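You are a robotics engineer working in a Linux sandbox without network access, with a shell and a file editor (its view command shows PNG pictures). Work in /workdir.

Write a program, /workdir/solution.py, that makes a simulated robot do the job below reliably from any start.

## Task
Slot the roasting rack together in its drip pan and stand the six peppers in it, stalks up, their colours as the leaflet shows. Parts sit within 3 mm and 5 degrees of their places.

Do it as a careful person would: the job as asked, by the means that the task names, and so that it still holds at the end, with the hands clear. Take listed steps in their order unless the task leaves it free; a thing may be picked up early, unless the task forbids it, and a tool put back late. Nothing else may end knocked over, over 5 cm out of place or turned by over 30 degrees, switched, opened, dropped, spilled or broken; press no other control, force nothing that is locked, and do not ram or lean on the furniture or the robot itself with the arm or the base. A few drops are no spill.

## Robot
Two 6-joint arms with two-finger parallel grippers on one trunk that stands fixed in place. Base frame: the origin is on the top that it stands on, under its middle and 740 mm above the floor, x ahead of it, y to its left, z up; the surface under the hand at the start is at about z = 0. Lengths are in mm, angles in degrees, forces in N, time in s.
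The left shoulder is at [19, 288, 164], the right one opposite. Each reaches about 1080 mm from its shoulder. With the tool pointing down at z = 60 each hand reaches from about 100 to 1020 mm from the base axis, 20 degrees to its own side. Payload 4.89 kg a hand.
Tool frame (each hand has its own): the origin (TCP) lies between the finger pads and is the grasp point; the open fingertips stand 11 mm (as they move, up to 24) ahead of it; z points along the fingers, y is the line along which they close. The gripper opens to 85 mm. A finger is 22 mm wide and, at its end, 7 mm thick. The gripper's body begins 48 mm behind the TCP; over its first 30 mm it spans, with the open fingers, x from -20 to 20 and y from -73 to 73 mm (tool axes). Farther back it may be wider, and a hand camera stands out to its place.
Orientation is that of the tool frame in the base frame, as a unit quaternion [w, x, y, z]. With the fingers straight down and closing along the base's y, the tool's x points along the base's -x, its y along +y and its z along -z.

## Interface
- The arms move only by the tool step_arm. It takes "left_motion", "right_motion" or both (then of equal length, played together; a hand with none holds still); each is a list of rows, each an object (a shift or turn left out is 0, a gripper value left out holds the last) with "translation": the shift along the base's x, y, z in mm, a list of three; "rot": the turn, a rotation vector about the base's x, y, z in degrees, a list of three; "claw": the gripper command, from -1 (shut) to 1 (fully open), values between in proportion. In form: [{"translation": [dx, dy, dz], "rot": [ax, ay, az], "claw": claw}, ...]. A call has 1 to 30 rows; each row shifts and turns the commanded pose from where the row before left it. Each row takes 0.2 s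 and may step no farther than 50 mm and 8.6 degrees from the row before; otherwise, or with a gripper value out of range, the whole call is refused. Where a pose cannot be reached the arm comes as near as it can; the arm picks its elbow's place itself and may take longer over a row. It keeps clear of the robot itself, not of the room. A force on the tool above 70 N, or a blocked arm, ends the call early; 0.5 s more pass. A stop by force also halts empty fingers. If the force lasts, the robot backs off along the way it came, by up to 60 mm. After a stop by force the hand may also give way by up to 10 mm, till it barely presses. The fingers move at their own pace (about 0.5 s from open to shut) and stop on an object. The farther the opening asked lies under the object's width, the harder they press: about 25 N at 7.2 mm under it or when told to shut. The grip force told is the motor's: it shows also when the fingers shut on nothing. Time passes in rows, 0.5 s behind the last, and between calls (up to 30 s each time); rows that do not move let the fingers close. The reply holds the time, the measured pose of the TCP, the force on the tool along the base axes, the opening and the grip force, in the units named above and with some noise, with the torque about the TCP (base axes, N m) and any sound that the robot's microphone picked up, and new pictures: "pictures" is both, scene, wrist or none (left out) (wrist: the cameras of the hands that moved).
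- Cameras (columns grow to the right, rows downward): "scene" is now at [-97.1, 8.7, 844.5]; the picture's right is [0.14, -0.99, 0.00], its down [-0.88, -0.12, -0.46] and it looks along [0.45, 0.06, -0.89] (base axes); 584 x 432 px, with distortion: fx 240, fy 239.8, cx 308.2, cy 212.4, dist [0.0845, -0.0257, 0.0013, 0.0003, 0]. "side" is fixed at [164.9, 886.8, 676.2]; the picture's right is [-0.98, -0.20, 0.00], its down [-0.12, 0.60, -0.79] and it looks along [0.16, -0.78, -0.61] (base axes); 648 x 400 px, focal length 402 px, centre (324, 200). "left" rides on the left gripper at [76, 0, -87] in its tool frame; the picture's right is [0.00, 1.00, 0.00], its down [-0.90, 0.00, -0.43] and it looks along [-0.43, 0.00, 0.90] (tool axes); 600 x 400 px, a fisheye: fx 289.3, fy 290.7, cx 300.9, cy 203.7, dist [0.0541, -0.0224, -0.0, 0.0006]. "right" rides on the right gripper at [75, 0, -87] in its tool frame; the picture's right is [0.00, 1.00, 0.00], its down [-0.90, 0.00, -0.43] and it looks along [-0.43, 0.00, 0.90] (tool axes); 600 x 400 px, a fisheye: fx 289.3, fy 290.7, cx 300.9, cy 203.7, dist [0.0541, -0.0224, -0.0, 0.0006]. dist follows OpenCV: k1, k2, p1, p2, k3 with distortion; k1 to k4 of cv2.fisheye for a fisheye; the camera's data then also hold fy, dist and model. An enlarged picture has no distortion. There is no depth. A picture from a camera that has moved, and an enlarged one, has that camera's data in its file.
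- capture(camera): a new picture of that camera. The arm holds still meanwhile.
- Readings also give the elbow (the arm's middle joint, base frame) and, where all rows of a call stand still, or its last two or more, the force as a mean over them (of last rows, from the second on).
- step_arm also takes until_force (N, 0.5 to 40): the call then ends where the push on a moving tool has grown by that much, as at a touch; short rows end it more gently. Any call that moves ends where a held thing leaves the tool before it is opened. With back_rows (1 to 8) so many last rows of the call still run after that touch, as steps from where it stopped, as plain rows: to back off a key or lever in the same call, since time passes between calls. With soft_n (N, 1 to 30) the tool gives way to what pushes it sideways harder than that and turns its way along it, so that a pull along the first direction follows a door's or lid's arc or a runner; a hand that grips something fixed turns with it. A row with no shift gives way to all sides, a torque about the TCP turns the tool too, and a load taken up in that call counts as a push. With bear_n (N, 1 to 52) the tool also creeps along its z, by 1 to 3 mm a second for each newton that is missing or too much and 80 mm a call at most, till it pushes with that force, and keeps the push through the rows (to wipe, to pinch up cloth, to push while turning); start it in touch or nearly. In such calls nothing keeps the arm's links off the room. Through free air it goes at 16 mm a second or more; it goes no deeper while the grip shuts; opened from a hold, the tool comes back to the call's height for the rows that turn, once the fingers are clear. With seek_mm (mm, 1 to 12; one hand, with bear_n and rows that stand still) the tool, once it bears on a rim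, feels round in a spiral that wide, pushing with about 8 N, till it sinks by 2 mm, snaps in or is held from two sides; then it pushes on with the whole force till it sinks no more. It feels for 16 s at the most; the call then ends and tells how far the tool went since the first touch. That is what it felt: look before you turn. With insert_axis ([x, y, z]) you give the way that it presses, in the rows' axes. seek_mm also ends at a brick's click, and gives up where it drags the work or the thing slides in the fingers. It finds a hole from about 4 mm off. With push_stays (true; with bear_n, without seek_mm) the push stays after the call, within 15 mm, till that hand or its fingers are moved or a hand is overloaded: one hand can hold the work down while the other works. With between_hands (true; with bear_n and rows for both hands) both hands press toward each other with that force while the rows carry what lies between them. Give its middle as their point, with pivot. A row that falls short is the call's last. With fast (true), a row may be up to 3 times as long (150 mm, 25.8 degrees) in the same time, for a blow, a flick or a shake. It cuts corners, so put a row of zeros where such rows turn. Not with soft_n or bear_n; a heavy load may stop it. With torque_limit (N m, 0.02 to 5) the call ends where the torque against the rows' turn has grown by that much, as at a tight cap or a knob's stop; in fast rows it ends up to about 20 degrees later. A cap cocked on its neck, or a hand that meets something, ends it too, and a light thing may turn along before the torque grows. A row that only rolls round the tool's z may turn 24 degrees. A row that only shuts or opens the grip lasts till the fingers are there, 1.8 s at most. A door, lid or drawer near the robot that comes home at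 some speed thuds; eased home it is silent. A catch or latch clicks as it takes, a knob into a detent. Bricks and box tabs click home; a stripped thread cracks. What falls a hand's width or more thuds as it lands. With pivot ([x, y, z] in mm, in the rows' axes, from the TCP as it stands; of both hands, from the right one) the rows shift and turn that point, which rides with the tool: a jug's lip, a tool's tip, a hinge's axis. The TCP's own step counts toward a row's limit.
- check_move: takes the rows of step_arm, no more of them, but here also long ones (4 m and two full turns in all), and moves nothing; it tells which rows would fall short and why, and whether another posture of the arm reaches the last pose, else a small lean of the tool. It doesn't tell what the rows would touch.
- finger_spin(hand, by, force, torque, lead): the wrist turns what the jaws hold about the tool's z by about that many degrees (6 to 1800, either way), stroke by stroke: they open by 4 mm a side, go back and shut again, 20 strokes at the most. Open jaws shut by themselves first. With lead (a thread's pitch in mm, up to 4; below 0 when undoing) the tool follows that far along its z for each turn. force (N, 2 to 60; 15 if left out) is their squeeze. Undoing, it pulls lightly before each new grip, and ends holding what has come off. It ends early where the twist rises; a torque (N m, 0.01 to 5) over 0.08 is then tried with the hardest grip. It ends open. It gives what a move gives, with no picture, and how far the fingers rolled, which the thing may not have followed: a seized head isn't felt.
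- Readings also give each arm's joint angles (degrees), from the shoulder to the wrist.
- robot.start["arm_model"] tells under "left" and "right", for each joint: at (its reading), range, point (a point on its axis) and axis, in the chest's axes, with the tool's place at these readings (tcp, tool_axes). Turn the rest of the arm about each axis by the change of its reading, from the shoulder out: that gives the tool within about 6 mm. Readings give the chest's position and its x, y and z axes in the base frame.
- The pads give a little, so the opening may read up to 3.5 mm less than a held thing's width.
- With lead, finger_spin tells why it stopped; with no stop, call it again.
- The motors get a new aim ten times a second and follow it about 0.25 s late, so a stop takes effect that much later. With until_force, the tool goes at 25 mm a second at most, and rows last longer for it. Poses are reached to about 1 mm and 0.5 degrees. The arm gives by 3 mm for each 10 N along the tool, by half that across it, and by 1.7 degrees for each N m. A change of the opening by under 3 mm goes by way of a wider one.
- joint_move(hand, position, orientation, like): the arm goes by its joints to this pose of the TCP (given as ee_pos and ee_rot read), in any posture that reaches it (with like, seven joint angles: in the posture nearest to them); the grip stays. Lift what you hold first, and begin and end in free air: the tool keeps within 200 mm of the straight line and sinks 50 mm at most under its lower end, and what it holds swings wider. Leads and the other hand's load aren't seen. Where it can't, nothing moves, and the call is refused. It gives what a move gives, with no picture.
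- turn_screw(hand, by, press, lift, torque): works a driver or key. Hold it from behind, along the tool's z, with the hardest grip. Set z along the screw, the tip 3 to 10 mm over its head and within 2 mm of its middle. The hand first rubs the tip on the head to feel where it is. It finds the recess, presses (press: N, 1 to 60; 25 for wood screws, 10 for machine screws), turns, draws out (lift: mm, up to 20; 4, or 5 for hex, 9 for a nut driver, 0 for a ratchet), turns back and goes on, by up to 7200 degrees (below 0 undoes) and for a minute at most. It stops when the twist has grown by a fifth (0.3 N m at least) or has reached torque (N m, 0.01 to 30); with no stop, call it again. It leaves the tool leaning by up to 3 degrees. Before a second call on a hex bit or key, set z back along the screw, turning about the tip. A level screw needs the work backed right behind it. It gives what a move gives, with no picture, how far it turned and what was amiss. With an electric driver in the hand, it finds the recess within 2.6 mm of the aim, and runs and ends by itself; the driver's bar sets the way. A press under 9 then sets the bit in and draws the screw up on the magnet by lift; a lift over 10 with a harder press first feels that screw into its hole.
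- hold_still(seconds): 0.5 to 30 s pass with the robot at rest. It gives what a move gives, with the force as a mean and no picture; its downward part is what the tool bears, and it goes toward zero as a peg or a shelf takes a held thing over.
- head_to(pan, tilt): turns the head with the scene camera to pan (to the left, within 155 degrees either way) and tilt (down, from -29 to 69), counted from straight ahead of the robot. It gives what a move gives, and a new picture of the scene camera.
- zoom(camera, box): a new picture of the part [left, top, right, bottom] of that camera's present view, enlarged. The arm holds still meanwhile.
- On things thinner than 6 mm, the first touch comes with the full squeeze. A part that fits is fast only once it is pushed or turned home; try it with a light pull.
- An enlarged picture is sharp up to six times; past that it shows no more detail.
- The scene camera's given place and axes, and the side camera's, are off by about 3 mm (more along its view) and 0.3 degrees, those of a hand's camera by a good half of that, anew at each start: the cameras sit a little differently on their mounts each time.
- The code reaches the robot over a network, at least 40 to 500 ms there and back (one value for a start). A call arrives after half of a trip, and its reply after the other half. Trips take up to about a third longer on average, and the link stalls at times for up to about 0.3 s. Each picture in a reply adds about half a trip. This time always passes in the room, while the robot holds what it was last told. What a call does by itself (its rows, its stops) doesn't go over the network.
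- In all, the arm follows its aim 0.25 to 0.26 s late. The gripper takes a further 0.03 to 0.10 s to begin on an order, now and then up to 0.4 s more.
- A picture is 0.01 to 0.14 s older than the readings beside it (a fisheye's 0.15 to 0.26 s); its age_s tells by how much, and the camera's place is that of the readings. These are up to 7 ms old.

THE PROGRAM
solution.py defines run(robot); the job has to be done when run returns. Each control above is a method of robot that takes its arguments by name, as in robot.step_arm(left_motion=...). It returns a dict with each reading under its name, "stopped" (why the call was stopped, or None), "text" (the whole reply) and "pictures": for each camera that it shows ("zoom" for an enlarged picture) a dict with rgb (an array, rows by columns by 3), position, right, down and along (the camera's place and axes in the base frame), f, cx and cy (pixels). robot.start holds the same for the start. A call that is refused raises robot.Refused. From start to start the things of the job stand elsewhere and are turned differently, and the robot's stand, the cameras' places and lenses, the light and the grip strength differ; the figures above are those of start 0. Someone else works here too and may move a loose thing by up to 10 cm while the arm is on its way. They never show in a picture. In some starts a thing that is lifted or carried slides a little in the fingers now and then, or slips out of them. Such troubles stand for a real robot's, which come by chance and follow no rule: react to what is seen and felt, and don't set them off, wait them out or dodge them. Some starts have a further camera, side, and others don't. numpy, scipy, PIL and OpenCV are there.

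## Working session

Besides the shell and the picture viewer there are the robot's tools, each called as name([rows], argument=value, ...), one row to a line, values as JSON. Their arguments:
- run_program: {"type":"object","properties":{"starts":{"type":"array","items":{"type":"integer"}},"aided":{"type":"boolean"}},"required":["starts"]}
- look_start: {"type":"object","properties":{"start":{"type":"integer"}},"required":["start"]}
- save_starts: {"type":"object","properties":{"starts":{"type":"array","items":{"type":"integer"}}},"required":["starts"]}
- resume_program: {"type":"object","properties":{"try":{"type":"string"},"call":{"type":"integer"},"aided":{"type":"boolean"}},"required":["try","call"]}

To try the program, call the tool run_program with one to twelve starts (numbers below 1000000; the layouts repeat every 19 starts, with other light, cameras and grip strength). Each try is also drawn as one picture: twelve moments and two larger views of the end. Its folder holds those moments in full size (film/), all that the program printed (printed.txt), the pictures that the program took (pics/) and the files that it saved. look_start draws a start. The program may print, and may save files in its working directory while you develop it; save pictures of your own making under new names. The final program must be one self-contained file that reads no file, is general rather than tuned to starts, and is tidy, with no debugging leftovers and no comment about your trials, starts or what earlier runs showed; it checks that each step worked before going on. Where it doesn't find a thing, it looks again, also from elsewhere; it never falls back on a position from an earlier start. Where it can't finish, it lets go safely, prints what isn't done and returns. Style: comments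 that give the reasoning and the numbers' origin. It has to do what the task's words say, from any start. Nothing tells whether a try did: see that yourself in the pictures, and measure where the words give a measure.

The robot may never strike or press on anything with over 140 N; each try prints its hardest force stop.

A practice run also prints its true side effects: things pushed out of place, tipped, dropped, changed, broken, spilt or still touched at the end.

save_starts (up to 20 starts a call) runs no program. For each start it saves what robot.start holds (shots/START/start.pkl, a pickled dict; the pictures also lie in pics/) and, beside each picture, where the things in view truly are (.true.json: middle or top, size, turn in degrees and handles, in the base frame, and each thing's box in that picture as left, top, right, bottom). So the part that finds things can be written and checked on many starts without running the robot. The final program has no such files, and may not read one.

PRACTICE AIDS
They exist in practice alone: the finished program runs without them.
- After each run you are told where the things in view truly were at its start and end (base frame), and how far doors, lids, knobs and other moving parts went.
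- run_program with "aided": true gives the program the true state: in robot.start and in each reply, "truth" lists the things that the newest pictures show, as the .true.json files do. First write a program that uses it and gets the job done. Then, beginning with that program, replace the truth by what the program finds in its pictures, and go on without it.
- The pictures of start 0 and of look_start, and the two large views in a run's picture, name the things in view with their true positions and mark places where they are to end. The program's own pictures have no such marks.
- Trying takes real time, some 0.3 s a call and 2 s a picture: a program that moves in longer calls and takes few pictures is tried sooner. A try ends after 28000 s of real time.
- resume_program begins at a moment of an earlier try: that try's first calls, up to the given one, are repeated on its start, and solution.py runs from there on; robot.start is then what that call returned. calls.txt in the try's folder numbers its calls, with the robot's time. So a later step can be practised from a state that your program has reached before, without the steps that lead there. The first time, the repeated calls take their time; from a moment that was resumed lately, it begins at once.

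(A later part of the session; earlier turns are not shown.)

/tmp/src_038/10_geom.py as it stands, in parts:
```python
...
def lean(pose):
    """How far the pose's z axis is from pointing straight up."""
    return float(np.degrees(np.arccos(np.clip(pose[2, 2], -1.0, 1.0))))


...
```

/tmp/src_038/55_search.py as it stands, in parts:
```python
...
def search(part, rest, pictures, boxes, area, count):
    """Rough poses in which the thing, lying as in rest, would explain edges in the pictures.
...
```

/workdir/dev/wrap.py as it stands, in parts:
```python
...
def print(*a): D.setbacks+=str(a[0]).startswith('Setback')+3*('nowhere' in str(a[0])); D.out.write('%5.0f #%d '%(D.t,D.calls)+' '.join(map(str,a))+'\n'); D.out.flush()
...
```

```bash
cd /workdir; cat > dev/leans.py <<'P'
import glob,re,collections,sys
A=collections.defaultdict(list)
for f in sorted(glob.glob('/workdir/runs/02[5-9]*/log.txt')+glob.glob('/workdir/runs/0[34]*/log.txt')):
    ins=False
    for l in open(f):
        if l.rstrip().endswith(' inspect'): ins=True
        if ' take ' in l or ' insert' in l: ins=False
        m=re.search(r'fit(\d+) sits (\w+) pepper s([\d.]+) n(\d+).*lean([\d.]+)/(\d+)',l)
        if m and int(m[6])<20:
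            A[ins,int(m[6])].append(float(m[5]))
            if int(m[6])>=4: print(f.split('/')[-2],'inspect' if ins else 'accept ',*m.groups())
import numpy as np
for k in sorted(A): print(k,len(A[k]),np.percentile(A[k],[0,50,90,100]).round(1))
P
python3 dev/leans.py; cat src/45_shapes.py
```

```text
026_start127 accept  178 yellow 0.70 28 0.7 4
026_start127 accept  198 yellow 0.71 109 1.7 4
026_start127 inspect 223 yellow 0.68 111 2.0 4
026_start132 accept  168 yellow 0.78 72 3.4 5
026_start132 accept  191 yellow 0.62 99 3.2 5
026_start145 accept  155 yellow 0.71 55 2.5 5
026_start145 inspect 203 yellow 0.72 98 3.6 5
026_start145 inspect 224 yellow 0.71 96 3.8 5
028_start133 inspect 23 red 0.12 95 1.4 6
028_start133 inspect 26 red 0.71 97 4.8 6
028_start133 inspect 82 red 0.73 93 5.3 6
029_start203 accept  378 red 0.75 48 3.9 4
029_start203 accept  381 red 0.65 102 3.4 4
029_start203 accept  399 red 0.72 103 3.7 4
029_start205 inspect 1364 yellow 0.43 112 3.9 4
029_start205 inspect 1422 yellow 0.42 110 4.6 4
029_start208 accept  387 red 0.68 112 6.6 8
033_start408 accept  475 green 0.75 69 5.2 6
033_start408 accept  478 green 0.75 107 5.1 6
033_start408 accept  505 green 0.71 99 4.7 6
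035_start412 accept  570 yellow 0.60 46 1.4 4
035_start412 inspect 612 yellow 0.68 111 2.4 4
(False, 0) 49 [0.  1.  2.1 3.8]
(False, 1) 150 [0.2 1.1 2.1 3.7]
(False, 2) 19 [0.5 1.3 2.5 3.1]
(False, 3) 3 [0.7 1.3 1.5 1.5]
(False, 4) 6 [0.7 2.6 3.8 3.9]
(False, 5) 3 [2.5 3.2 3.4 3.4]
(False, 6) 3 [4.7 5.1 5.2 5.2]
(False, 8) 1 [6.6 6.6 6.6 6.6]
(True, 0) 58 [0.3 0.8 1.5 1.8]
(True, 1) 156 [0.1 1.  1.8 2.8]
(True, 2) 23 [0.5 1.4 1.8 2.1]
(True, 3) 3 [1.3 1.4 1.5 1.5]
(True, 4) 4 [2.  3.2 4.4 4.6]
(True, 5) 2 [3.6 3.7 3.8 3.8]
(True, 6) 3 [1.4 4.8 5.2 5.3]


def mirrored(half):
    """An outline from its right half, which runs upward; the whole runs anticlockwise."""
    return half + [(-x, y) for x, y in half[::-1]]


def rounded(half_x, half_y, radius, steps=3):
    """The outline of a rectangle with round corners, anticlockwise."""
    return [(sx * (half_x - radius) + radius * np.cos(a), sy * (half_y - radius) + radius * np.sin(a))
            for k, (sx, sy) in enumerate([(1, 1), (-1, 1), (-1, -1), (1, -1)])
            for a in np.linspace(k, k + 1, steps + 1) * np.pi / 2]


def along_outline(outline, spacing):
    """Points along an outline with their directions. Short sides count for more, being rare."""
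    corners = np.array([(x, y, 0.0) for x, y in outline])
    for a, b in zip(corners, np.roll(corners, -1, 0)):
        length = np.linalg.norm(b - a)
        count = int(round(length / (spacing if length > 40 else spacing / 2)))
        for share in (np.arange(count) + 0.5) / max(count, 1):
            yield a + share * (b - a), (b - a) / length


def prism(outline, low, high, pose=np.eye(4)):
    """Samples of the edges of an extruded outline: point, direction and the two faces' normals."""
    rows = []
    for point, direction in along_outline(outline, 6.0):
        out = np.cross(direction, UP)
        rows += [(point + high * UP, direction, out, UP), (point + low * UP, direction, out, -UP)]
    corners = np.array([(x, y, 0.0) for x, y in outline])
    sides = unit(np.roll(corners, -1, 0) - corners)
    for corner, before, after in zip(corners, np.roll(sides, 1, 0), sides):
        if np.cross(before, after)[2] > 0.55:
            for z in np.linspace(low, high, max(2, int((high - low) / 4)) + 2)[1:-1]:
                rows.append((corner + z * UP, UP, np.cross(before, UP), np.cross(after, UP)))
    rows = np.array(rows) @ pose[:3, :3].T
    rows[:, 0] += pose[:3, 3]
    return rows


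def plate_edges():
    circle = [(np.cos(a), -np.sin(a)) for a in np.radians(np.arange(0, 360, 22.5))]
    outlines = [rounded(108, 64, 4.0, 1)]
    outlines += [np.array(circle) * HOLE_RADIUS / 0.981 + hole for hole in HOLES]
    outlines += [[(x - 3, -16.75), (x - 3, 16.75), (x + 3, 16.75), (x + 3, -16.75)] for x in (-95, 95)]
    fin = prism([(24, -3), (24, 3), (-24, 3), (-24, -3)], PLATE_THICKNESS, FIN_TOP)
    return np.concatenate([prism(outline, 0, PLATE_THICKNESS) for outline in outlines]
                          + [fin[fin[:, 0, 2] > PLATE_THICKNESS + 1]])


def board_edges(kind):
    """The upper edges of a board and of the walls and holders on it."""
    rows = np.concatenate([prism([(x1, y0), (x1, y1), (x0, y1), (x0, y0)], 0, height)
                           for (x0, x1), (y0, y1), (_, height) in
                           (map(sorted, spans) for spans in SOLIDS[kind])])
    covered = box_distance(rows[:, 0] + UP - rows[:, 2], [box(np.eye(4), *s) for s in SOLIDS[kind]]) < 0
    return rows[(rows[:, 3, 2] > 0.9) & ~covered][::2]


def leaflet_edges():
    rows = [(point, direction, unit(np.cross(direction, UP) - 20 * UP), UP)
            for point, direction in along_outline([(210, 0), (210, 297), (-210, 297), (-210, 0)], 10.0)]
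    return np.array(rows) @ SHEET_OF_LEAFLET[:3, :3].T


def pepper_outline(eye):
    """A point every 2 mm round a pepper as the eye sees it, and the way out of it there.

    A pepper is convex, so this is the hull of its skin in perspective. The calyx is left out."""
    middle = PEPPER_SKIN.mean(0)
    view = frame(eye, middle - eye, np.roll(middle - eye, 1) * [1, -1, 1] + [0, 1e-3, 0])
    seen = apply(inverse(view), PEPPER_SKIN)
    flat = seen[:, :2] / seen[:, 2:] * np.linalg.norm(middle - eye)
    hull = cv2.convexHull(np.float32(flat), returnPoints=False).ravel()
    hull = np.append(hull, hull[0])
    way = np.append(0, np.cumsum(np.linalg.norm(np.diff(flat[hull], axis=0), axis=1)))
    marks = np.linspace(0, way[-1], int(way[-1] / 2), endpoint=False)
    points = np.column_stack([np.interp(marks, way, values) for values in PEPPER_SKIN[hull].T])
    out = unit(np.cross(np.roll(points, -1, 0) - np.roll(points, 1, 0), points - eye))
    out *= np.sign(((points - middle) * out).sum())
    return points[points[:, 2] < 74], out[points[:, 2] < 74]


def rim_skin():
    """Samples of the upper, outer quarter of the pan's rolled rim: point and normal."""
    rows = []
    for point, direction in along_outline(rounded(123.1, 83.1, 10.2), 6.0):
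        for angle in np.radians(np.arange(-5, 90, 5)):
            normal = np.cross(direction, UP) * np.cos(angle) + UP * np.sin(angle)
            rows.append((point + 11.3 * UP + 2.0 * normal, normal))
    return np.array(rows)


def rim_outline(eye):
    """The samples of the pan's rim that the eye sees aslant, and the way out of it there."""
    points, out = RIM_SKIN.transpose(1, 0, 2)
    aslant = np.abs((out * unit(eye - points)).sum(1)) < np.sin(RING[1] / 2)
    return points[aslant], out[aslant]


RING = np.radians(np.arange(0, 360, 5))
STANDING = turn(x=90)
EDGES = {
    "end": prism(mirrored([(67, 0), (68, 3), (68, 60), (58.5, 60), (56.5, 58), (56.5, 44), (51.5, 44),
                           (51.5, 58), (49.5, 60), (16, 60), (16, 74), (11, 82)]), -2, 2, STANDING),
    "rail": prism(mirrored([(90.6, 0), (92.6, 3), (92.6, 16), (97.4, 16), (97.4, 3), (99.4, 0),
                            (110, 0), (110, 32)]), -2, 2, STANDING),
    "plate": plate_edges(),
    "pepper board": board_edges("pepper board"),
    "rack board": board_edges("rack board"),
    "leaflet": leaflet_edges(),
}
RIM_SKIN = rim_skin()
# At its glossy rim a pepper mirrors what is round it, and so looks 0.25 mm slimmer than it is.
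PEPPER_SKIN = np.array([(r * np.cos(angle), r * np.sin(angle), z)
                        for z, r in zip(PEPPER_Z, PEPPER_RADIUS - 0.25) for angle in RING])
# Mixes of red, green and blue in which each thing is brighter than the wood and all else round it.
# Steel mirrors the wood in its upright faces, so its mix holds only for faces that look up.
STEEL = ("end", "rail", "plate")
TINTS = {"pan": (-0.8, 0.0, 0.9), "red": (0.45, -0.9, 0.0), "green": (-0.85, 0.75, -0.25),
         "yellow": (0.0, 0.45, -0.9), "pepper board": (0.2, 0.6, 0.0), "rack board": (0.2, 0.6, 0.0),
         "leaflet": (-0.2, 0.0, 0.8)} | dict.fromkeys(STEEL, (-0.4, 0.0, 1.0))


def contour(kind, pose, eye):
    """The places where a thing shows an edge to the eye, in the base frame.

    Returns the points, the edge's direction, the way out of the thing, and whether the thing's
    tint is to be seen on the inside."""
    local_eye, up = apply(inverse(pose), eye), pose[2, :3]
    if kind not in EDGES:
        points, out = (rim_outline if kind == "pan" else pepper_outline)(local_eye)
        direction, tinted = unit(np.cross(out, local_eye - points)), np.ones(len(points), bool)
    else:
        points, direction = EDGES[kind][:, 0], EDGES[kind][:, 1]
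        normals = EDGES[kind][:, 2:]
        facing = (normals * unit(local_eye - points)[:, None]).sum(2) > 0.06
        # Of the faces in view the more upward one counts as the inside.
        rank = np.where(facing, normals @ up, -2.0)
        inner = rank.argmax(1)
        inside, other = normals[np.arange(len(points)), inner], normals[np.arange(len(points)), 1 - inner]
        out = unit(other - inside * (other * inside).sum(1, keepdims=True))
        tinted = (rank.min(1) < 0.6) & ((rank.max(1) > 0.6) | (kind not in STEEL))
        keep = facing.any(1)
        points, direction, out, tinted = points[keep], direction[keep], out[keep], tinted[keep]
    return apply(pose, points), direction @ pose[:3, :3].T, out @ pose[:3, :3].T, tinted
```

```bash
cd /workdir; cat src/50_vision.py
```

```text
# --------------------------------------------------------------------------------------------
# Seeing: a thing's pose is found by laying the edges of its shape on the edges in pictures.
# --------------------------------------------------------------------------------------------

GAMMA = 1.5  # from pixel values to light; with it, bright and dark things measure their true size
# The share of a contour that lies on edges: chance gives up to 0.4, a clear view 0.6 and more.
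UNLIKELY, LIKELY, SURE = 0.3, 0.45, 0.55


def sample(image, places):
    """The image's values between its pixels; the places may have any leading shape."""
    flat = places.reshape(-1, 2).astype(np.float32)
    padded = np.pad(flat, ((0, -len(flat) % 512), (0, 0))).reshape(-1, 512, 2)
    values = cv2.remap(image, padded, None, cv2.INTER_LINEAR, borderMode=cv2.BORDER_REPLICATE)
    return values.reshape(-1, image.shape[2])[:len(flat)].reshape(*places.shape[:-1], -1)


class Picture:
    def __init__(self, data, robot_balls, mount):
        """robot_balls: the robot as it then stood; mount: the correction of the camera's pose."""
        # A lens blurs light, not pixel values: edges are found in light, or dark things look small.
        self.light = cv2.GaussianBlur((data["rgb"].astype(np.float32) / 255) ** GAMMA, (0, 0), 0.6)
        self.rgb = 255 * self.light ** (1 / GAMMA)
        self.stated = frame(data["position"], data["along"], data["right"])
        self.correct(mount)
        self.focal = np.array([data["f"], data.get("fy", data["f"])])
        self.centre = np.array([data["cx"], data["cy"]]) - 0.5
        # The lens, as a table from a ray's angle off the axis to its distance from the centre.
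        self.angles = np.radians(np.arange(0, 72, 0.25))
        if data.get("model") == "fisheye":
            ideal, terms = self.angles, data["dist"]
            self.centre -= 0.2
        else:
            ideal, terms = np.tan(self.angles), data.get("dist", [0, 0])[:2]
        self.radii = ideal * (1 + sum(k * ideal ** (2 * n + 2) for n, k in enumerate(terms)))
        last = self.radii.argmax() + 1
        self.angles, self.radii = self.angles[:last], self.radii[:last]
        # The ball that stands for the camera itself hides nothing.
        apart_from_eye = np.linalg.norm(robot_balls[:, :3] - self.eye, axis=1) > robot_balls[:, 3] + 3
        self.robot_balls = robot_balls[apart_from_eye]

    def correct(self, mount):
        """slack is the spread of the pose: as stated for the cameras, or a fifth once measured."""
        self.pose = self.stated if mount is None else self.stated @ mount
        self.slack = np.repeat([2.0, 0.3] if mount is None else [0.4, 0.07], 3)

    @property
    def eye(self):
        return self.pose[:3, 3]

    def project(self, points):
        local = (points - self.eye) @ self.pose[:3, :3]
        off_axis = np.hypot(local[..., 0], local[..., 1]) + 1e-9
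        radius = np.interp(np.arctan2(off_axis, local[..., 2]), self.angles, self.radii, right=9.0)
        return self.centre + local[..., :2] * (radius / off_axis)[..., None] * self.focal

    def rays(self, pixels):
        flat = (pixels - self.centre) / self.focal
        angle = np.interp(np.linalg.norm(flat, axis=-1), self.radii, self.angles)[..., None]
        return np.concatenate([unit(flat) * np.sin(angle), np.cos(angle)], -1) @ self.pose[:3, :3].T

    def on_plane(self, pixels, height):
        """Where the rays through the pixels meet a level plane."""
        rays = self.rays(pixels)
        return self.eye + rays * ((height - self.eye[2]) / np.minimum(rays[..., 2], -1e-3))[..., None]

    def shows(self, points, boxes):
        """Which points lie in the picture, hidden neither by the robot nor by the boxes."""
        pixels = self.project(points)
        size = np.array(self.rgb.shape[1::-1])
        seen = np.all((pixels > 4) & (pixels < size - 5), 1)
        seen &= unit(points - self.eye) @ self.pose[:3, 2] > np.cos(np.radians(56))
        seen[seen] = ~behind_balls(self.eye, points[seen], self.robot_balls)
        seen[seen] = ~hidden(self.eye, points[seen], [(pose, half - 0.5) for pose, half in boxes])
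        return seen


def behind_balls(eye, points, balls):
    centres, reach = balls[:, :3] - eye, np.linalg.norm(points - eye, axis=1)[:, None]
    along = unit(points - eye) @ centres.T
    nearest = np.clip(along, 0, reach)
    return ((centres ** 2).sum(1) - 2 * nearest * along + nearest ** 2 < (balls[:, 3] + 0.5) ** 2).any(1)


def visible_contour(picture, part, pose, boxes):
    """The contour of a thing and of what sits in it, as far as the picture shows it."""
    members, pieces = [(part, pose)] + [(rider, pose @ rider.seat) for rider in part.riders], []
    for member, at in members:
        points, direction, out, tinted = contour(member.kind, at, picture.eye)
        others = [solid for other, there in members if other is not member for solid in other.boxes(there)]
        seen = picture.shows(points, boxes + others)
        seen &= np.linalg.norm(np.cross(unit(points - picture.eye), direction), axis=1) > 0.3
        if member.colour:  # a pepper hides none of its outline, but that is lost against dark fingers
            seen &= ~behind_balls(picture.eye, points + 25 * unit(points - picture.eye), picture.robot_balls)
        for own in member.boxes(at) * (not member.colour):  # these hide only what does not lie on them
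            seen[seen] = ~hidden(picture.eye, points[seen], [own]) | (box_distance(points[seen], [own]) < 2.5)
        pieces.append((points[seen], direction[seen], out[seen], tinted[seen], np.tile(member.tint, (seen.sum(), 1))))
    return map(np.concatenate, zip(*pieces))


def find_edges(picture, part, pose, boxes, reach):
    """Looks for edges across the thing's contour, up to reach mm to either side.

    For each contour point: how far a small motion of the thing (a shift and a turn about its
    middle, along the base's axes) takes it across its edge, the distances to the six best edges
    there, and how well each of them fits (0 to 1). Distances are in mm at the point."""
    points, direction, out, tinted, tints = visible_contour(picture, part, pose, boxes)
    if not len(points):
        return np.zeros((0, 6)), np.zeros((0, 6)), np.zeros((0, 6)), np.zeros(0), tinted
    across = unit(np.cross(points - picture.eye, direction))
    across *= np.where((across * out).sum(1) < 0, -1, 1)[:, None]
    pixels = picture.project(points)
    tangent = picture.project(points + direction) - pixels
    normal = unit(tangent) @ [[0, 1], [-1, 0]]
    scale = ((picture.project(points + across) - pixels) * normal).sum(1)  # pixels for 1 mm
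    normal, scale = normal * np.sign(scale)[:, None], np.abs(scale)
    steps = np.arange(-int(reach * np.median(scale)) - 5, int(reach * np.median(scale)) + 6)
    places = (pixels[:, None, None] + steps[:, None, None] * normal[:, None, None]
              + np.array([-1.2, 0.0, 1.2])[:, None] * tangent[:, None, None])
    light = sample(picture.light, places).mean(2)
    level = (ndimage.maximum_filter1d(light, 9, 1) + ndimage.minimum_filter1d(light, 9, 1)) / 2 + 0.003
    slope = np.gradient(light, axis=1) * 255 / GAMMA * level ** (1 / GAMMA - 1)  # in pixel values
    strength = np.linalg.norm(slope, axis=2)
    fall = np.maximum(-(slope * tints[:, None]).sum(2), 0.0)
    strength = np.where(tinted[:, None], 0.3 * strength + fall, strength)
    low, middle, high = strength[:, :-2], strength[:, 1:-1], strength[:, 2:]
    # Grain and shading change by up to some 4 levels a pixel; an edge also stands out from them.
    sharp = np.maximum(middle - ndimage.uniform_filter1d(ndimage.minimum_filter1d(middle, 7), 3), 0)
    weight = sharp ** 2 / (sharp ** 2 + 4.0 ** 2) * (middle >= low) * (middle > high)
    weight *= np.where(tinted[:, None], 0.35 + 0.65 * fall[:, 1:-1] / (fall[:, 1:-1] + 2.0), 0.7)
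    place = steps[1:-1] + 0.5 * (high - low) / np.maximum(2 * middle - low - high, 1e-3)
    best = np.argsort(-weight, 1)[:, :6]
    lever = np.radians(np.cross(points - part.middle(pose), across))
    return (np.hstack([across, lever]), np.take_along_axis(place, best, 1) / scale[:, None],
            np.take_along_axis(weight, best, 1), 1 / scale, tinted)


def nudged(part, pose, motion):
    """The pose after a shift and a turn about the thing's middle."""
    return shift(*motion[:3]) @ about(part.middle(pose), turn(*motion[3:])) @ pose


def freedom(axes, shifts, turns, lever=(0.0, 0.0, 0.0)):
    """Columns of motions that a thing may have made: one spread along or about each of the axes.

    lever leads from the point that it turns about to its middle."""
    columns = np.kron(np.eye(2), axes[:3, :3]) * np.concatenate([shifts, turns])
    columns[:3] += np.radians(np.cross(columns[3:].T, lever)).T
    return columns[:, np.abs(columns).sum(0) > 0]


def best_match(levers, places, weights, width, random):
    """The motion, in spreads, that lays most contour points on edges: a search that narrows."""
    cell = width / 2
    grid = np.arange(-np.abs(places[weights > 0]).max(initial=1) - 4 * width, 0, cell)
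    grid = np.arange(-len(grid), len(grid) + 1) * cell
    stiffness = levers.T @ levers / len(levers)
    size, rows = levers.shape[1], np.arange(len(levers)) * len(grid)
    crowd = random.normal(size=(2000, size)) * random.uniform(0, 1, (2000, 1)) ** 0.5
    for blur in width * np.array([2.5, 1.8, 1.3, 1.0, 1.0]):
        table = (weights[..., None] * np.exp(-0.5 * ((grid - places[..., None]) / blur) ** 2)).max(1)
        # Where edges lie thick, meeting one says little.
        table -= ndimage.uniform_filter1d(table, 2 * int(5 * blur / cell) + 1)
        cells = np.clip((crowd @ levers.T - grid[0]) / cell + 0.5, 0, len(grid) - 1).astype(int)
        score = table.ravel()[cells + rows].sum(1) - 0.5 * (crowd ** 2).sum(1)
        elite = crowd[np.argsort(-score)[:60]]
        spread = np.linalg.cholesky(np.linalg.inv(stiffness / blur ** 2 + 4 * np.eye(size)))
        steps = random.normal(size=(900, size)) * random.uniform(0.1, 1, (900, 1)) @ spread.T
        crowd = np.vstack([elite, np.repeat(elite, 15, 0) + steps])
    return elite[0]


def camera_effect(picture, middle):
    """How a thing seems to move when the camera shifts along and turns about its own axes."""
    axes = picture.pose[:3, :3]
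    swing = np.radians(np.cross(axes.T, middle - picture.eye)).T
    return -np.block([[axes, swing], [0 * axes, axes]])


class Fit:
    """A thing's pose as it fits the pictures best, starting from a guess.

    seen: how many points of its contour are in view; support: the share that lies on edges."""

    def __init__(self, part, guess, free, pictures, boxes):
        random = np.random.default_rng(0)
        self.pose, self.support, self.seen, self.errors = guess, 0.0, 0, np.zeros((len(pictures), 6))
        if not pictures:
            return
        radius = max(np.linalg.norm(half) for _, half in part.boxes(guess))
        reach = min(2.5 * (np.abs(free[:3]).max() + np.radians(np.abs(free[3:]).max()) * radius / 2), 35)
        # The unknowns, in spreads: the thing's motions, then each picture's own error.
        own = free.shape[1]
        total = np.zeros(own + 6 * len(pictures))
        for stage in range(4):
            found = [find_edges(p, part, self.pose, boxes, reach if stage < 2 else 2.5) for p in pictures]
            levers, places, weights, pixel, tinted = map(np.concatenate, zip(*found))
            if len(levers) < 12:
                return
            width = np.hypot(0.35, 0.6 * pixel)  # the shapes are good to about a third of a mm
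            moves = np.hstack([levers @ free, linalg.block_diag(*[
                edges[0] @ camera_effect(p, part.middle(self.pose)) * p.slack
                for p, edges in zip(pictures, found)])])
            places = places + (moves[:, :own] @ total[:own])[:, None]  # counted from the guess
            before = total[:own].copy()
            if stage < 2:
                pick = slice(None, None, 1 + len(levers) // 400)
                total[:own] = best_match(moves[pick, :own], places[pick], weights[pick],
                                         max(np.median(width), reach / 30), random)
                total[own:] = 0.0
            for widen in (2.0, 1.5, 1.0, 1.0, 1.0):
                match = weights * np.exp(-0.5 * ((places - (moves @ total)[:, None]) / (widen * width[:, None])) ** 2)
                place, match = places[np.arange(len(places)), match.argmax(1)], match.max(1)
                trust = match / width ** 2 / 4  # neighbours share their errors: four count as one
                normal = moves.T * trust @ moves + np.eye(len(total))
                total = np.linalg.solve(normal, moves.T @ (trust * place))
            self.pose = nudged(part, self.pose, free @ (total[:own] - before))
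        self.seen = len(match)
        # Edges without a tint to go by weigh 0.7 at best, and are met by chance more often.
        self.support = np.average(match / np.where(tinted, 1.0, 0.7), weights=np.where(tinted, 1.0, 0.4))
        self.errors = total[own:].reshape(-1, 6)
        self.information = levers.T * trust @ levers
        self.pull = levers.T @ (trust * (place - moves[:, :own] @ total[:own]))

    @property
    def good(self):
        return self.support > LIKELY and self.seen > 30

    @property
    def evidence(self):
        """How far it stands above chance, which matters less the more points are in view."""
        return (self.support - UNLIKELY) * np.sqrt(self.seen)

    def align(self, pictures):
        """Takes the errors that the fit found out of its pictures, for measuring against the thing."""
        for picture, error in zip(pictures, self.errors * [p.slack for p in pictures]):
            picture.pose = picture.pose @ shift(*error[:3]) @ turn(*error[3:])
            picture.slack = picture.slack / 2


def refit_along(part, fit, pictures, boxes):
    """A rail's long edges fit wherever it lies along them, so its ends get a search of their own."""
    if part.kind != "rail":
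        return fit
    again = Fit(part, fit.pose, freedom(fit.pose, (14, 0.2, 0.3), (0.2, 0.2, 0.1)), pictures, boxes)
    return again if again.support > fit.support + 0.02 else fit


def calibrate(pan, views, boxes):
    """Corrects the hand cameras' poses, and the pan's, so that all views of the pan agree.

    views: each camera's pictures. Returns the corrections and the fewest views that any rests on."""
    # The pan may lie anywhere on the table; a hand camera sits off by some 2 mm and 0.2 degrees.
    spreads = np.array([30.0, 30.0, 10.0] + [2.0, 2.0, 2.0, 0.2, 0.2, 0.2] * len(views))
    total, mounts = np.zeros(len(spreads)), [np.eye(4) for _ in views]
    for slack in (4.0, 1.5, 1.0):
        normal, pull, used = np.diag(spreads ** -2), -total / spreads ** 2, [0] * len(views)
        for k, pictures in enumerate(views):
            for picture in pictures:
                picture.correct(mounts[k])
                fit = Fit(pan, pan.pose, freedom(pan.pose, [slack] * 3, [0.4, 0.4, slack / 3]), [picture], boxes)
                if fit.support < 0.5:
                    continue
                seen = np.concatenate([pan.middle(fit.pose) - pan.middle(), difference(pan.pose, fit.pose)[1]])
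                effect = np.zeros((6, len(spreads)))
                effect[[0, 1, 5], [0, 1, 2]] = 1
                effect[:, 3 + 6 * k:9 + 6 * k] = camera_effect(picture, pan.middle())
                normal += effect.T @ fit.information @ effect
                pull += effect.T @ (fit.information @ seen + fit.pull)
                used[k] += 1
        step = np.linalg.solve(normal, pull)
        total += step
        pan.move_to(moved(pan.pose, [step[0], step[1], 0.0], step[2] * UP))
        mounts = [shift(*error[:3]) @ turn(*error[3:]) for error in total[3:].reshape(-1, 6)]
    return mounts, min(used)
```

```bash
cd /workdir; echo "D.limit=2000" >> solution.py
```

```text
(no output)
```

resume_program(try="037_start416", call=822, aided=true)

```text
start 416: the program ran to its end; ended at 2883 s after 818 calls; force stops 0; side effects: none; picture: runs/039_start416/film.png
truly, at the start (base frame, mm): drip pan middle [301.0, 118.0, 13.0], turned -155.0 degrees; rack end middle [340.0, -60.0, 51.0], turned 0.0 degrees; rack rail middle [228.0, 421.0, 26.0], turned -97.0 degrees; rack end middle [340.0, -107.0, 51.0], turned 0.0 degrees; rack rail middle [276.0, 414.0, 26.0], turned -97.0 degrees; holed plate middle [377.0, 401.0, 24.0], turned -97.0 degrees; red pepper middle [398.0, -223.0, 24.0], turned -4.0 degrees; yellow pepper middle [282.0, -170.0, 24.0], turned 4.0 degrees; green pepper middle [282.0, -276.0, 24.0], turned 3.0 degrees; green pepper middle [398.0, -170.0, 24.0], turned -175.0 degrees; yellow pepper middle [398.0, -276.0, 24.0], turned 178.0 degrees; red pepper middle [282.0, -223.0, 24.0], turned 174.0 degrees; roasting rack leaflet middle [607.0, 98.0, 133.0], turned -91.0 degrees; blue dish cloth middle [331.0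, -422.0, 19.0]; pepper board middle [340.0, -175.0, 12.0], turned -90.0 degrees
truly, at the end (base frame, mm): drip pan middle [301.0, 118.0, 13.0], turned -155.0 degrees; rack end middle [215.0, 78.0, 46.0], turned -65.0 degrees; rack rail middle [323.0, 69.0, 49.0], turned -155.0 degrees; rack end middle [387.0, 158.0, 46.0], turned 115.0 degrees; rack rail middle [278.0, 167.0, 49.0], turned -155.0 degrees; holed plate middle [302.0, 118.0, 79.0], turned -155.0 degrees; red pepper middle [339.0, 171.0, 67.0], turned 24.0 degrees; yellow pepper middle [288.0, 147.0, 67.0], turned -130.0 degrees; green pepper middle [237.0, 124.0, 67.0], turned 106.0 degrees; green pepper middle [366.0, 112.0, 67.0], turned -113.0 degrees; yellow pepper middle [315.0, 89.0, 67.0], turned 153.0 degrees; red pepper middle [264.0, 65.0, 67.0], turned 117.0 degrees
```

```bash
cd /workdir; cat src/[0-9]*.py > solution.py; d=$(ls -d runs/* | tail -1); echo $d; grep -v "creep False\|sightings\|board\|measure\|fit[0-9]* take\|lower True\|insert\|follow_pan\|sits" $d/log.txt | cut -c1-260 | tail -60
```

```text
runs/039_start416
 1849 #1025  lay_down left yellow pepper
 1881 #1038      touch f4 short 2.2 [-0.2, -0.6, 0.2]
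 1893 #1043  take yellow pepper left cost 0 at [ 283.4 -169.6   23.9] tip [-4.2  0.0 59.8] dir [-7.1  0.0 -7.1]  cpu 46
 1911 #1054    gripped w=31.9
 1947 #1078  ==> accept yellow pepper True
 1959 #1080  take green pepper left cost 55 at [ 282.4 -278.8   23.5] tip [-0.5  0.0 87.7] dir [-8.7  0.0 -5.0]  cpu 55
 1974 #1090    gripped w=4.0
 1994 #1100 Setback: the green pepper has slid too far to be seated from here.
 2032 #1126  ==> accept green pepper True
 2040 #1128  take yellow pepper left cost 50 at [ 399.0 -288.4   24.5] tip [-0.6  0.0 87.8] dir [-9.7  0.0 -2.6]  cpu 62
 2055 #1139      touch f15 short 18.4 [-0.5, -0.2, -0.3]
 2055 #1139  take yellow pepper left cost 50 at [ 398.8 -293.3   24.6] tip [-0.6  0.0 87.8] dir [-9.7  0.0 -2.6]  cpu 63
 2071 #1151 Setback: the left hand did not close on the yellow pepper.
 2079 #1156   locate yellow pepper
 2126 #1183   located yellow pepper True err[0.4 0.5 0.0] yaw81.3 lean82.5/83
 2126 #1183   locate green pepper
 2172 #1209   located green pepper True !!err[ 0.5  1.4 -2.6] yaw-17.7 lean83.6/84
 2180 #1211  take yellow pepper left cost 50 at [ 412.4 -290.5   24.0] tip [-0.6  0.0 87.8] dir [-9.7  0.0 -2.6]  cpu 79
 2195 #1221    gripped w=3.5
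 2200 #1224    SOUND heard: thud
 2200 #1224 Setback: the yellow pepper has slipped out of the left hand.
 2201 #1225   locate yellow pepper
 2246 #1251   located yellow pepper True err[0.9 0.8 0.0] yaw-101.4 lean99.1/98
 2246 #1251   locate red pepper
 2291 #1276   located red pepper True err[ 1.1  0.4 -0.5] yaw-87.6 lean82.8/83
 2291 #1276   locate green pepper
 2330 #1300   located green pepper True err[-0.0  1.7 -1.4] yaw-101.1 lean86.2/84
 2338 #1302  take yellow pepper left cost 56 at [ 443.9 -265.2   27.0] tip [-0.6  0.0 88.2] dir [-9.7  0.0  2.6]  cpu 101
 2356 #1313    gripped w=3.9
 2358 #1314  lay_down left yellow pepper
 2389 #1332  take yellow pepper left cost 0 at [ 398.9 -222.7   23.7] tip [-4.2  0.0 59.8] dir [-7.1  0.0 -7.1]  cpu 103
 2407 #1343    gripped w=31.1
 2442 #1366  ==> accept yellow pepper True
 2448 #1368  take red pepper right cost 13 at [ 272.2 -246.6   23.8] tip [-6.0  0.0 63.3] dir [-9.9  0.0 -1.2]  cpu 107
 2461 #1378    gripped w=31.3
 2463 #1379  lay_down right red pepper
 2493 #1397  take red pepper right cost 10 at [ 283.2 -222.1   23.7] tip [-5.8  0.0 62.4] dir [-9.7  0.0 -2.6]  cpu 109
 2504 #1407    gripped w=30.9
 2537 #1430  ==> accept red pepper True
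 2542 #1432  take green pepper right cost 0 at [ 419.0 -178.3   22.6] tip [-4.2  0.0 59.8] dir [-7.1  0.0 -7.1]  cpu 112
 2558 #1442    gripped w=31.5
 2593 #1465  ==> accept green pepper True
 2600 #1467  take red pepper left cost 13 at [ 404.1 -285.6   23.5] tip [-6.0  0.0 63.3] dir [-9.9  0.0 -1.2]  cpu 117
 2606 #1472 Setback: the red pepper is not where it was.
 2611 #1475   locate red pepper
 2656 #1502   located red pepper True err[ 1.1  1.1 -1.3] yaw-98.7 lean83.7/84
 2663 #1504  take red pepper left cost 26 at [ 383.1 -286.9   22.7] tip [-1.4  0.0 63.6] dir [-9.7  0.0 -2.6]  cpu 124
 2679 #1515    gripped w=31.8
 2722 #1539  ==> accept red pepper True
 2722 #1539  inspect
 2745 #1553   locate green pepper
 2786 #1577   located green pepper True err[0.3 0.0 0.4] yaw0.0 lean5.2/3
 2805 #1589  ==> accept green pepper False
 2805 #1589  take green pepper left cost 0 at [237.3 123.0  67.4] tip [-4.2  0.0 59.8] dir [-7.1  0.0 -7.1]  cpu 140
 2826 #1600    gripped w=32.3
 2854 #1623  ==> accept green pepper True
 2854 #1623  inspect
 2883 #1639 The rack is built and the peppers stand in it.
 2883 #1640 FINAL end[95  0 46]/0 rail[ 1 54 49]/0 end[-95   0  46]/0 rail[  0 -54  49]/0 hole[-1  0 79]/0 red [-57 -32  67]/0 yell[  0 -32  67]/0 gree[ 55 -32  67]/0 gree[-56  33  67]/1 yell[ 0 32 67]/0 red [56 32 67]/0
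 2883 #1640 cpu 147
```

```bash
cd /workdir; awk '$1>=2038 && $1<=2072' runs/039_start416/log.txt | cut -c1-200; cat src/55_search.py; sed -n 172,232p src/20_kin.py
```

```text
 2040 #1128  take yellow pepper left cost 50 at [ 399.0 -288.4   24.5] tip [-0.6  0.0 87.8] dir [-9.7  0.0 -2.6]  cpu 62
 2045 #1133      fit115 take yellow pepper s0.58 n84 moved[-0.2 -4.8  0.1] err[-0.2 -0.3  0.6] yaw80.6 lean82.3/83
 2052 #1137      creep False [ 0.2 -0.2 -0.1] [-0.1 -0.2 -0.3]
 2054 #1138    STOP stopped in row 4 (left hand): the held thing left the tool; the commanded pose is now the measured one [356.3, -289.9, 51.3] [-0.8, -0.1, -0.2]
 2054 #1138 Setback: the left hand was stopped: stopped in row 4 (left hand): the held thing left the tool; the commanded pose is now the measured one.
 2055 #1139      touch f15 short 18.4 [-0.5, -0.2, -0.3]
 2055 #1139  take yellow pepper left cost 50 at [ 398.8 -293.3   24.6] tip [-0.6  0.0 87.8] dir [-9.7  0.0 -2.6]  cpu 63
 2061 #1145      fit116 take yellow pepper s0.61 n114 moved[ 3.6 -0.1 -0.0] err[ 0.4 -0.4  0.6] yaw81.5 lean82.1/83
 2068 #1149      creep False [ 0.0  0.9 -0.2] [ 0.0 -0.2  0.1]
 2071 #1151 Setback: the left hand did not close on the yellow pepper.


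def tint_map(picture, tint, height, boxes):
    """The picture in one tint, with NaN wherever the level plane at this height is hidden."""
    size = picture.rgb.shape[1::-1]
    coarse = np.stack(np.meshgrid(*(np.arange(2, n, 4) for n in size)), -1)
    open_view = picture.shows(picture.on_plane(coarse.reshape(-1, 2), height), boxes)
    mask = cv2.resize(open_view.reshape(coarse.shape[:2]).astype(np.uint8), size, interpolation=cv2.INTER_NEAREST)
    return np.where(mask, picture.rgb @ np.float32(tint), np.float32(np.nan))


def search(part, rest, pictures, boxes, area, count):
    """Rough poses in which the thing, lying as in rest, would explain edges in the pictures.

    Each trial lays one point of its outline on one edge pixel, which fixes place and heading;
    the rest of the outline then votes. area is a box that the thing's middle has to be in."""
    random = np.random.default_rng(0)
    points, _, out, tinted = contour(part.kind, rest, part.middle(rest) + 3000 * UP)
    points = points - part.middle(rest) * [1, 1, 0]
    choice = random.permutation(np.flatnonzero(tinted & (np.abs(out[:, 2]) < 0.9)))[:72]
    # Places in the plane are complex numbers here, so that a turn is a product.
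    outline, heights = points[choice, :2] @ [1, 1j], points[choice, 2]
    out = unit(out[choice, :2]) @ [1, 1j]
    maps = [tint_map(picture, part.tint, heights.min(), boxes) for picture in pictures]

    def votes(places, turns, some):
        total = np.zeros(len(places))
        for picture, image in zip(pictures, maps):
            sides = places[:, None, None] + turns[:, None, None] * (outline[some] + out[some] * [[-2.0], [3.5]])
            sides = np.stack([sides.real, sides.imag, np.broadcast_to(heights[some], sides.shape)], -1)
            values = sample(image[..., None], np.clip(picture.project(sides), 0, 2000))[..., 0]
            contrast = np.nan_to_num(values[:, 0] - values[:, 1])
            total += (contrast / np.hypot(contrast, 15.0)).mean(1)
        return total * (box_distance(np.stack([places.real, places.imag, 0 * total], 1), [area]) <= 0)

    places, turns = [], []
    for picture, image in zip(pictures, maps):
        slope = np.stack(np.gradient(ndimage.gaussian_filter(image, 1.2))[::-1], -1)
        steep = np.nan_to_num(np.linalg.norm(slope, axis=2))
        rows, columns = np.nonzero((steep > 2.5) & (steep > 0.8 * ndimage.maximum_filter(steep, 3)))
        pixels = np.stack([columns, rows], 1)
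        outside = box_distance(picture.on_plane(pixels, heights.mean()) * [1, 1, 0], [area])
        pixels = pixels[outside < np.abs(outline).max()]
        if not len(pixels):
            continue
        pixels = pixels[random.integers(len(pixels), size=24000 // len(pictures))]
        which = random.integers(len(outline), size=len(pixels))
        along = unit(slope[pixels[:, 1], pixels[:, 0]]) @ [[0, 1], [-1, 0]]
        here, there = (picture.on_plane(p, heights[which])[:, :2] @ [1, 1j] for p in (pixels, pixels + along))
        turns.append(np.exp(1j * np.angle(-1j * (there - here) / out[which])))
        places.append(here - turns[-1] * outline[which])
    if not places:
        return []
    places, turns = np.concatenate(places), np.concatenate(turns)
    best = np.argsort(-votes(places, turns, slice(18)))[:500]
    places, turns = places[best], turns[best]
    score = votes(places, turns, slice(None))
    # The better ones climb: small random steps are kept where they win votes.
    for step in np.geomspace(6.0, 1.2, 14):
        best = np.argsort(-score)[:max(120, len(score) * 2 // 3)]
        places, turns, score = places[best], turns[best], score[best]
        noise = random.normal(size=(3, len(best))) * step * (random.uniform(size=(3, len(best))) < 0.5)
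        new = places + turns * (noise[0] + 1j * noise[1]), turns * np.exp(1j * noise[2] / np.abs(outline).max())
        gain = np.maximum(votes(*new, slice(None)) - score, 0)
        places, turns, score = np.where(gain, new[0], places), np.where(gain, new[1], turns), score + gain
    found = []
    while len(found) < count and score.max() > 0.15:
        k = score.argmax()
        found.append(shift(places[k].real, places[k].imag) @ turn(z=np.angle(turns[k], deg=True))
                     @ shift(*-part.middle(rest)[:2]) @ rest)
        same_way = np.abs(np.angle((turns / turns[k]) ** (1 if part.colour else 2))) < 0.8
        score[(np.abs(places - places[k]) < 25) & same_way] = 0
    return found


def colour_of(rgb):
    """The name of a pepper's colour, by hue; wood lies between red and yellow."""
    hue, saturation, _ = cv2.cvtColor(np.float32(rgb).reshape(1, 1, 3), cv2.COLOR_RGB2HSV).ravel()
    if saturation < 0.3:
        return None
    if hue < 17 or hue > 335:
        return "red"
    if 36 < hue < 62 and saturation > 0.6:
        return "yellow"
    return "green" if 68 < hue < 170 else None


def has_its_colour(part, pose, pictures, boxes):
    points = apply(pose, [(0, 0, z) for z in range(30, 70, 5)]) + 8 * UP
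    if lean(pose) < 45:  # of a standing pepper only the shoulders show
        points = apply(pose, [(13 * np.cos(a), 13 * np.sin(a), 73) for a in RING[::6]])
    names = [colour_of(rgb) for picture in pictures
             for rgb in sample(picture.rgb, picture.project(points))[picture.shows(points, boxes)]]
    return names.count(part.colour) > 0.4 * len(names)


def read_colours(picture, leaflet):
    """The colours in the leaflet's view from above, in the order of HOLES, or None.

    That view fills the sheet's lower right corner, at 0.56 of the true size. A pepper shows there
    as a ring of its colour round the calyx; the six rings are laid where they are most vivid."""
    def printed(x, y):
        points = apply(leaflet.pose @ SHEET_OF_LEAFLET, np.stack([x, y, 0 * x], -1))
        return sample(picture.rgb, picture.project(points))

    paper = np.percentile(printed(*np.mgrid[55.0:205:2, 5.0:115:2]).reshape(-1, 3), 92, axis=0)
    rings = 0.56 * (np.array(HOLES) @ [1, 1j])[:, None] + 7.0 * np.exp(1j * RING[::3])
    rings = (np.mgrid[110:139, 50:79].T.reshape(-1, 2) @ [1, 1j])[:, None, None] + rings
    tones = printed(rings.real, rings.imag) * 200 / paper
    best = np.sqrt(np.ptp(tones, axis=3)).sum((1, 2)).argmax()
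    colours = [colour_of(np.median(ring, 0)) for ring in tones[best]]
    return colours if all(colours.count(name) == 2 for name in COLOURS) else None
    """For each posture's capsules, that of the upper arm's housing."""
    root = capsules[:, 2:3, 0]
    return np.stack([root, root + HOUSING_LENGTH * unit(capsules[:, 2:3, 1] - root)], 2)


def points_along(capsules):
    share = np.linspace(0, 1, 6)[:, None]
    return capsules[:, :, :1] * (1 - share) + capsules[:, :, 1:] * share


def housing_clearance(capsules, boxes):
    """How far the housing keeps from the known things that it cannot pass over."""
    tall = [solid for solid in boxes if top(solid) > SHOULDER[2] - HOUSING_RADIUS - 5 and solid is not UNCHARTED]
    return box_distance(points_along(housing(capsules)), tall).min((1, 2)) - HOUSING_RADIUS


def load_clearance(poses, capsules, other, load):
    """How far a carried thing keeps from the mast, the other arm and its own, less 8 mm."""
    fixed = np.concatenate([MAST, other[0], housing(other)[0]])
    bodies = np.concatenate([np.broadcast_to(fixed, (len(poses), *fixed.shape)),
                             capsules[:, :5], housing(capsules)], 1)
    radii = np.array([*MAST_RADII, *LINK_RADII, HOUSING_RADIUS, *LINK_RADII[:5], HOUSING_RADIUS])
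    axes = (bodies[:, :, 1] - bodies[:, :, 0])[:, None]
    offsets = apply_all(poses, load[:, :3])[:, :, None] - bodies[:, None, :, 0]
    share = np.clip((offsets * axes).sum(3) / (axes * axes).sum(3), 0, 1)
    return (np.linalg.norm(offsets - share[..., None] * axes, axis=3) - radii).min((1, 2)) - 8


def sweep_clearance(points):
    """How far the points keep out of the rings that the turning housings sweep, less 20 mm."""
    off_axis = np.hypot(points[..., 0] - SHOULDER[0], np.abs(points[..., 1]) + SHOULDER[1])
    return off_axis - SHOULDER_OFFSET - HOUSING_RADIUS - 20


def room_clearance(poses, capsules, balls, boxes):
    """How far the hand's balls keep from the table and the boxes.

    From the elbow on the links count as 20 mm thicker, and keep over the cloths that lie about
    (60 mm high). The upper arm is checked here only against what is higher than the rack."""
    points = apply_all(poses, balls[:, :3])
    low, high = points.min((0, 1)) - 90, points.max((0, 1)) + 90
    near = [(pose, half) for pose, half in boxes
            if np.all(np.abs(pose[:3, 3] - (low + high) / 2)
                      < (high - low) / 2 + np.abs(pose[:3, :3]) @ half)]
    hand = np.minimum(box_distance(points, near), points[..., 2]) - balls[:, 3]
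    upper, lower = np.split(points_along(capsules[:, 1:8]), [2], 1)
    tall = [solid for solid in boxes if top(solid) > 55]
    taller = [solid for solid in tall if top(solid) > TALLEST + 3]
    lower = np.minimum(box_distance(lower, tall), lower[..., 2] - 55) - LINK_RADII[3:8, None] - 20
    upper = box_distance(upper, taller) - LINK_RADII[1:3, None]
    return np.min([hand.min(1), lower.min((1, 2)), upper.min((1, 2)), housing_clearance(capsules, taller)], 0)


def swing_clearance(poses, load, boxes):
    """How far a load would keep off things if it pivoted between the pads, less 8 mm.

    A pinched sheet may turn by some 35 degrees, which lowers a rail's end by 65 mm."""
    lever = np.hypot(load[:, 0], load[:, 2] - PAD_MIDDLE)
    far = load[lever >= 0.6 * lever.max(), :3]
    swung = np.vstack([apply(about(PAD_MIDDLE * UP, turn(y=angle)), far) for angle in (-36, -18, 18, 36)])
    points = apply_all(poses, swung)
```

```bash
cd /workdir; md5sum solution.py; wc -l solution.py; ls; cat dev/check.py
```

```text
33f1186cd9266363e9e5e8c8a7536211  solution.py
2452 solution.py
all.txt
dev
pics
runs
shots
solution.py
src
start0
# rows: start | pan x y yaw | end x y z yaw | rail | end | rail | plate | R | Y | G | G | Y | R (x y z)
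import sys,numpy as np
for l in sys.stdin:
    if not l.strip(): continue
    f=[np.array(s.split(),float) for s in l.split('|')]
    p=f[1]; loc=lambda v:np.append((lambda c:(c.real,c.imag))(((v[0]-p[0])+1j*(v[1]-p[1]))*np.exp(-1j*np.radians(p[2]))),v[2])
    W=dict(e=[(95,0,46),(-95,0,46)],r=[(0,54,49),(0,-54,49)],p=[(0,0,79)],R=[(56,32,67),(-56,-32,67)],Y=[(0,32,67),(0,-32,67)],G=[(-56,32,67),(56,-32,67)])
    d=[];a=[];used=set()
    for k,v in zip('ererpRYGGYR',f[2:]):
        e=[np.linalg.norm(loc(v)-w) for w in W[k]]; d.append(min(e)); used.add((k,int(np.argmin(e))))
        if k in 'erp': a.append(abs((v[3]-p[2]-90*(k=='e')+90)%180-90))
    print(int(f[0][0]),'seats',len(used),'worst %.1f mm %.0f deg'%(max(d),max(a)),'OK' if len(used)==11 and max(d)<3 and max(a)<5 else 'BAD')
```

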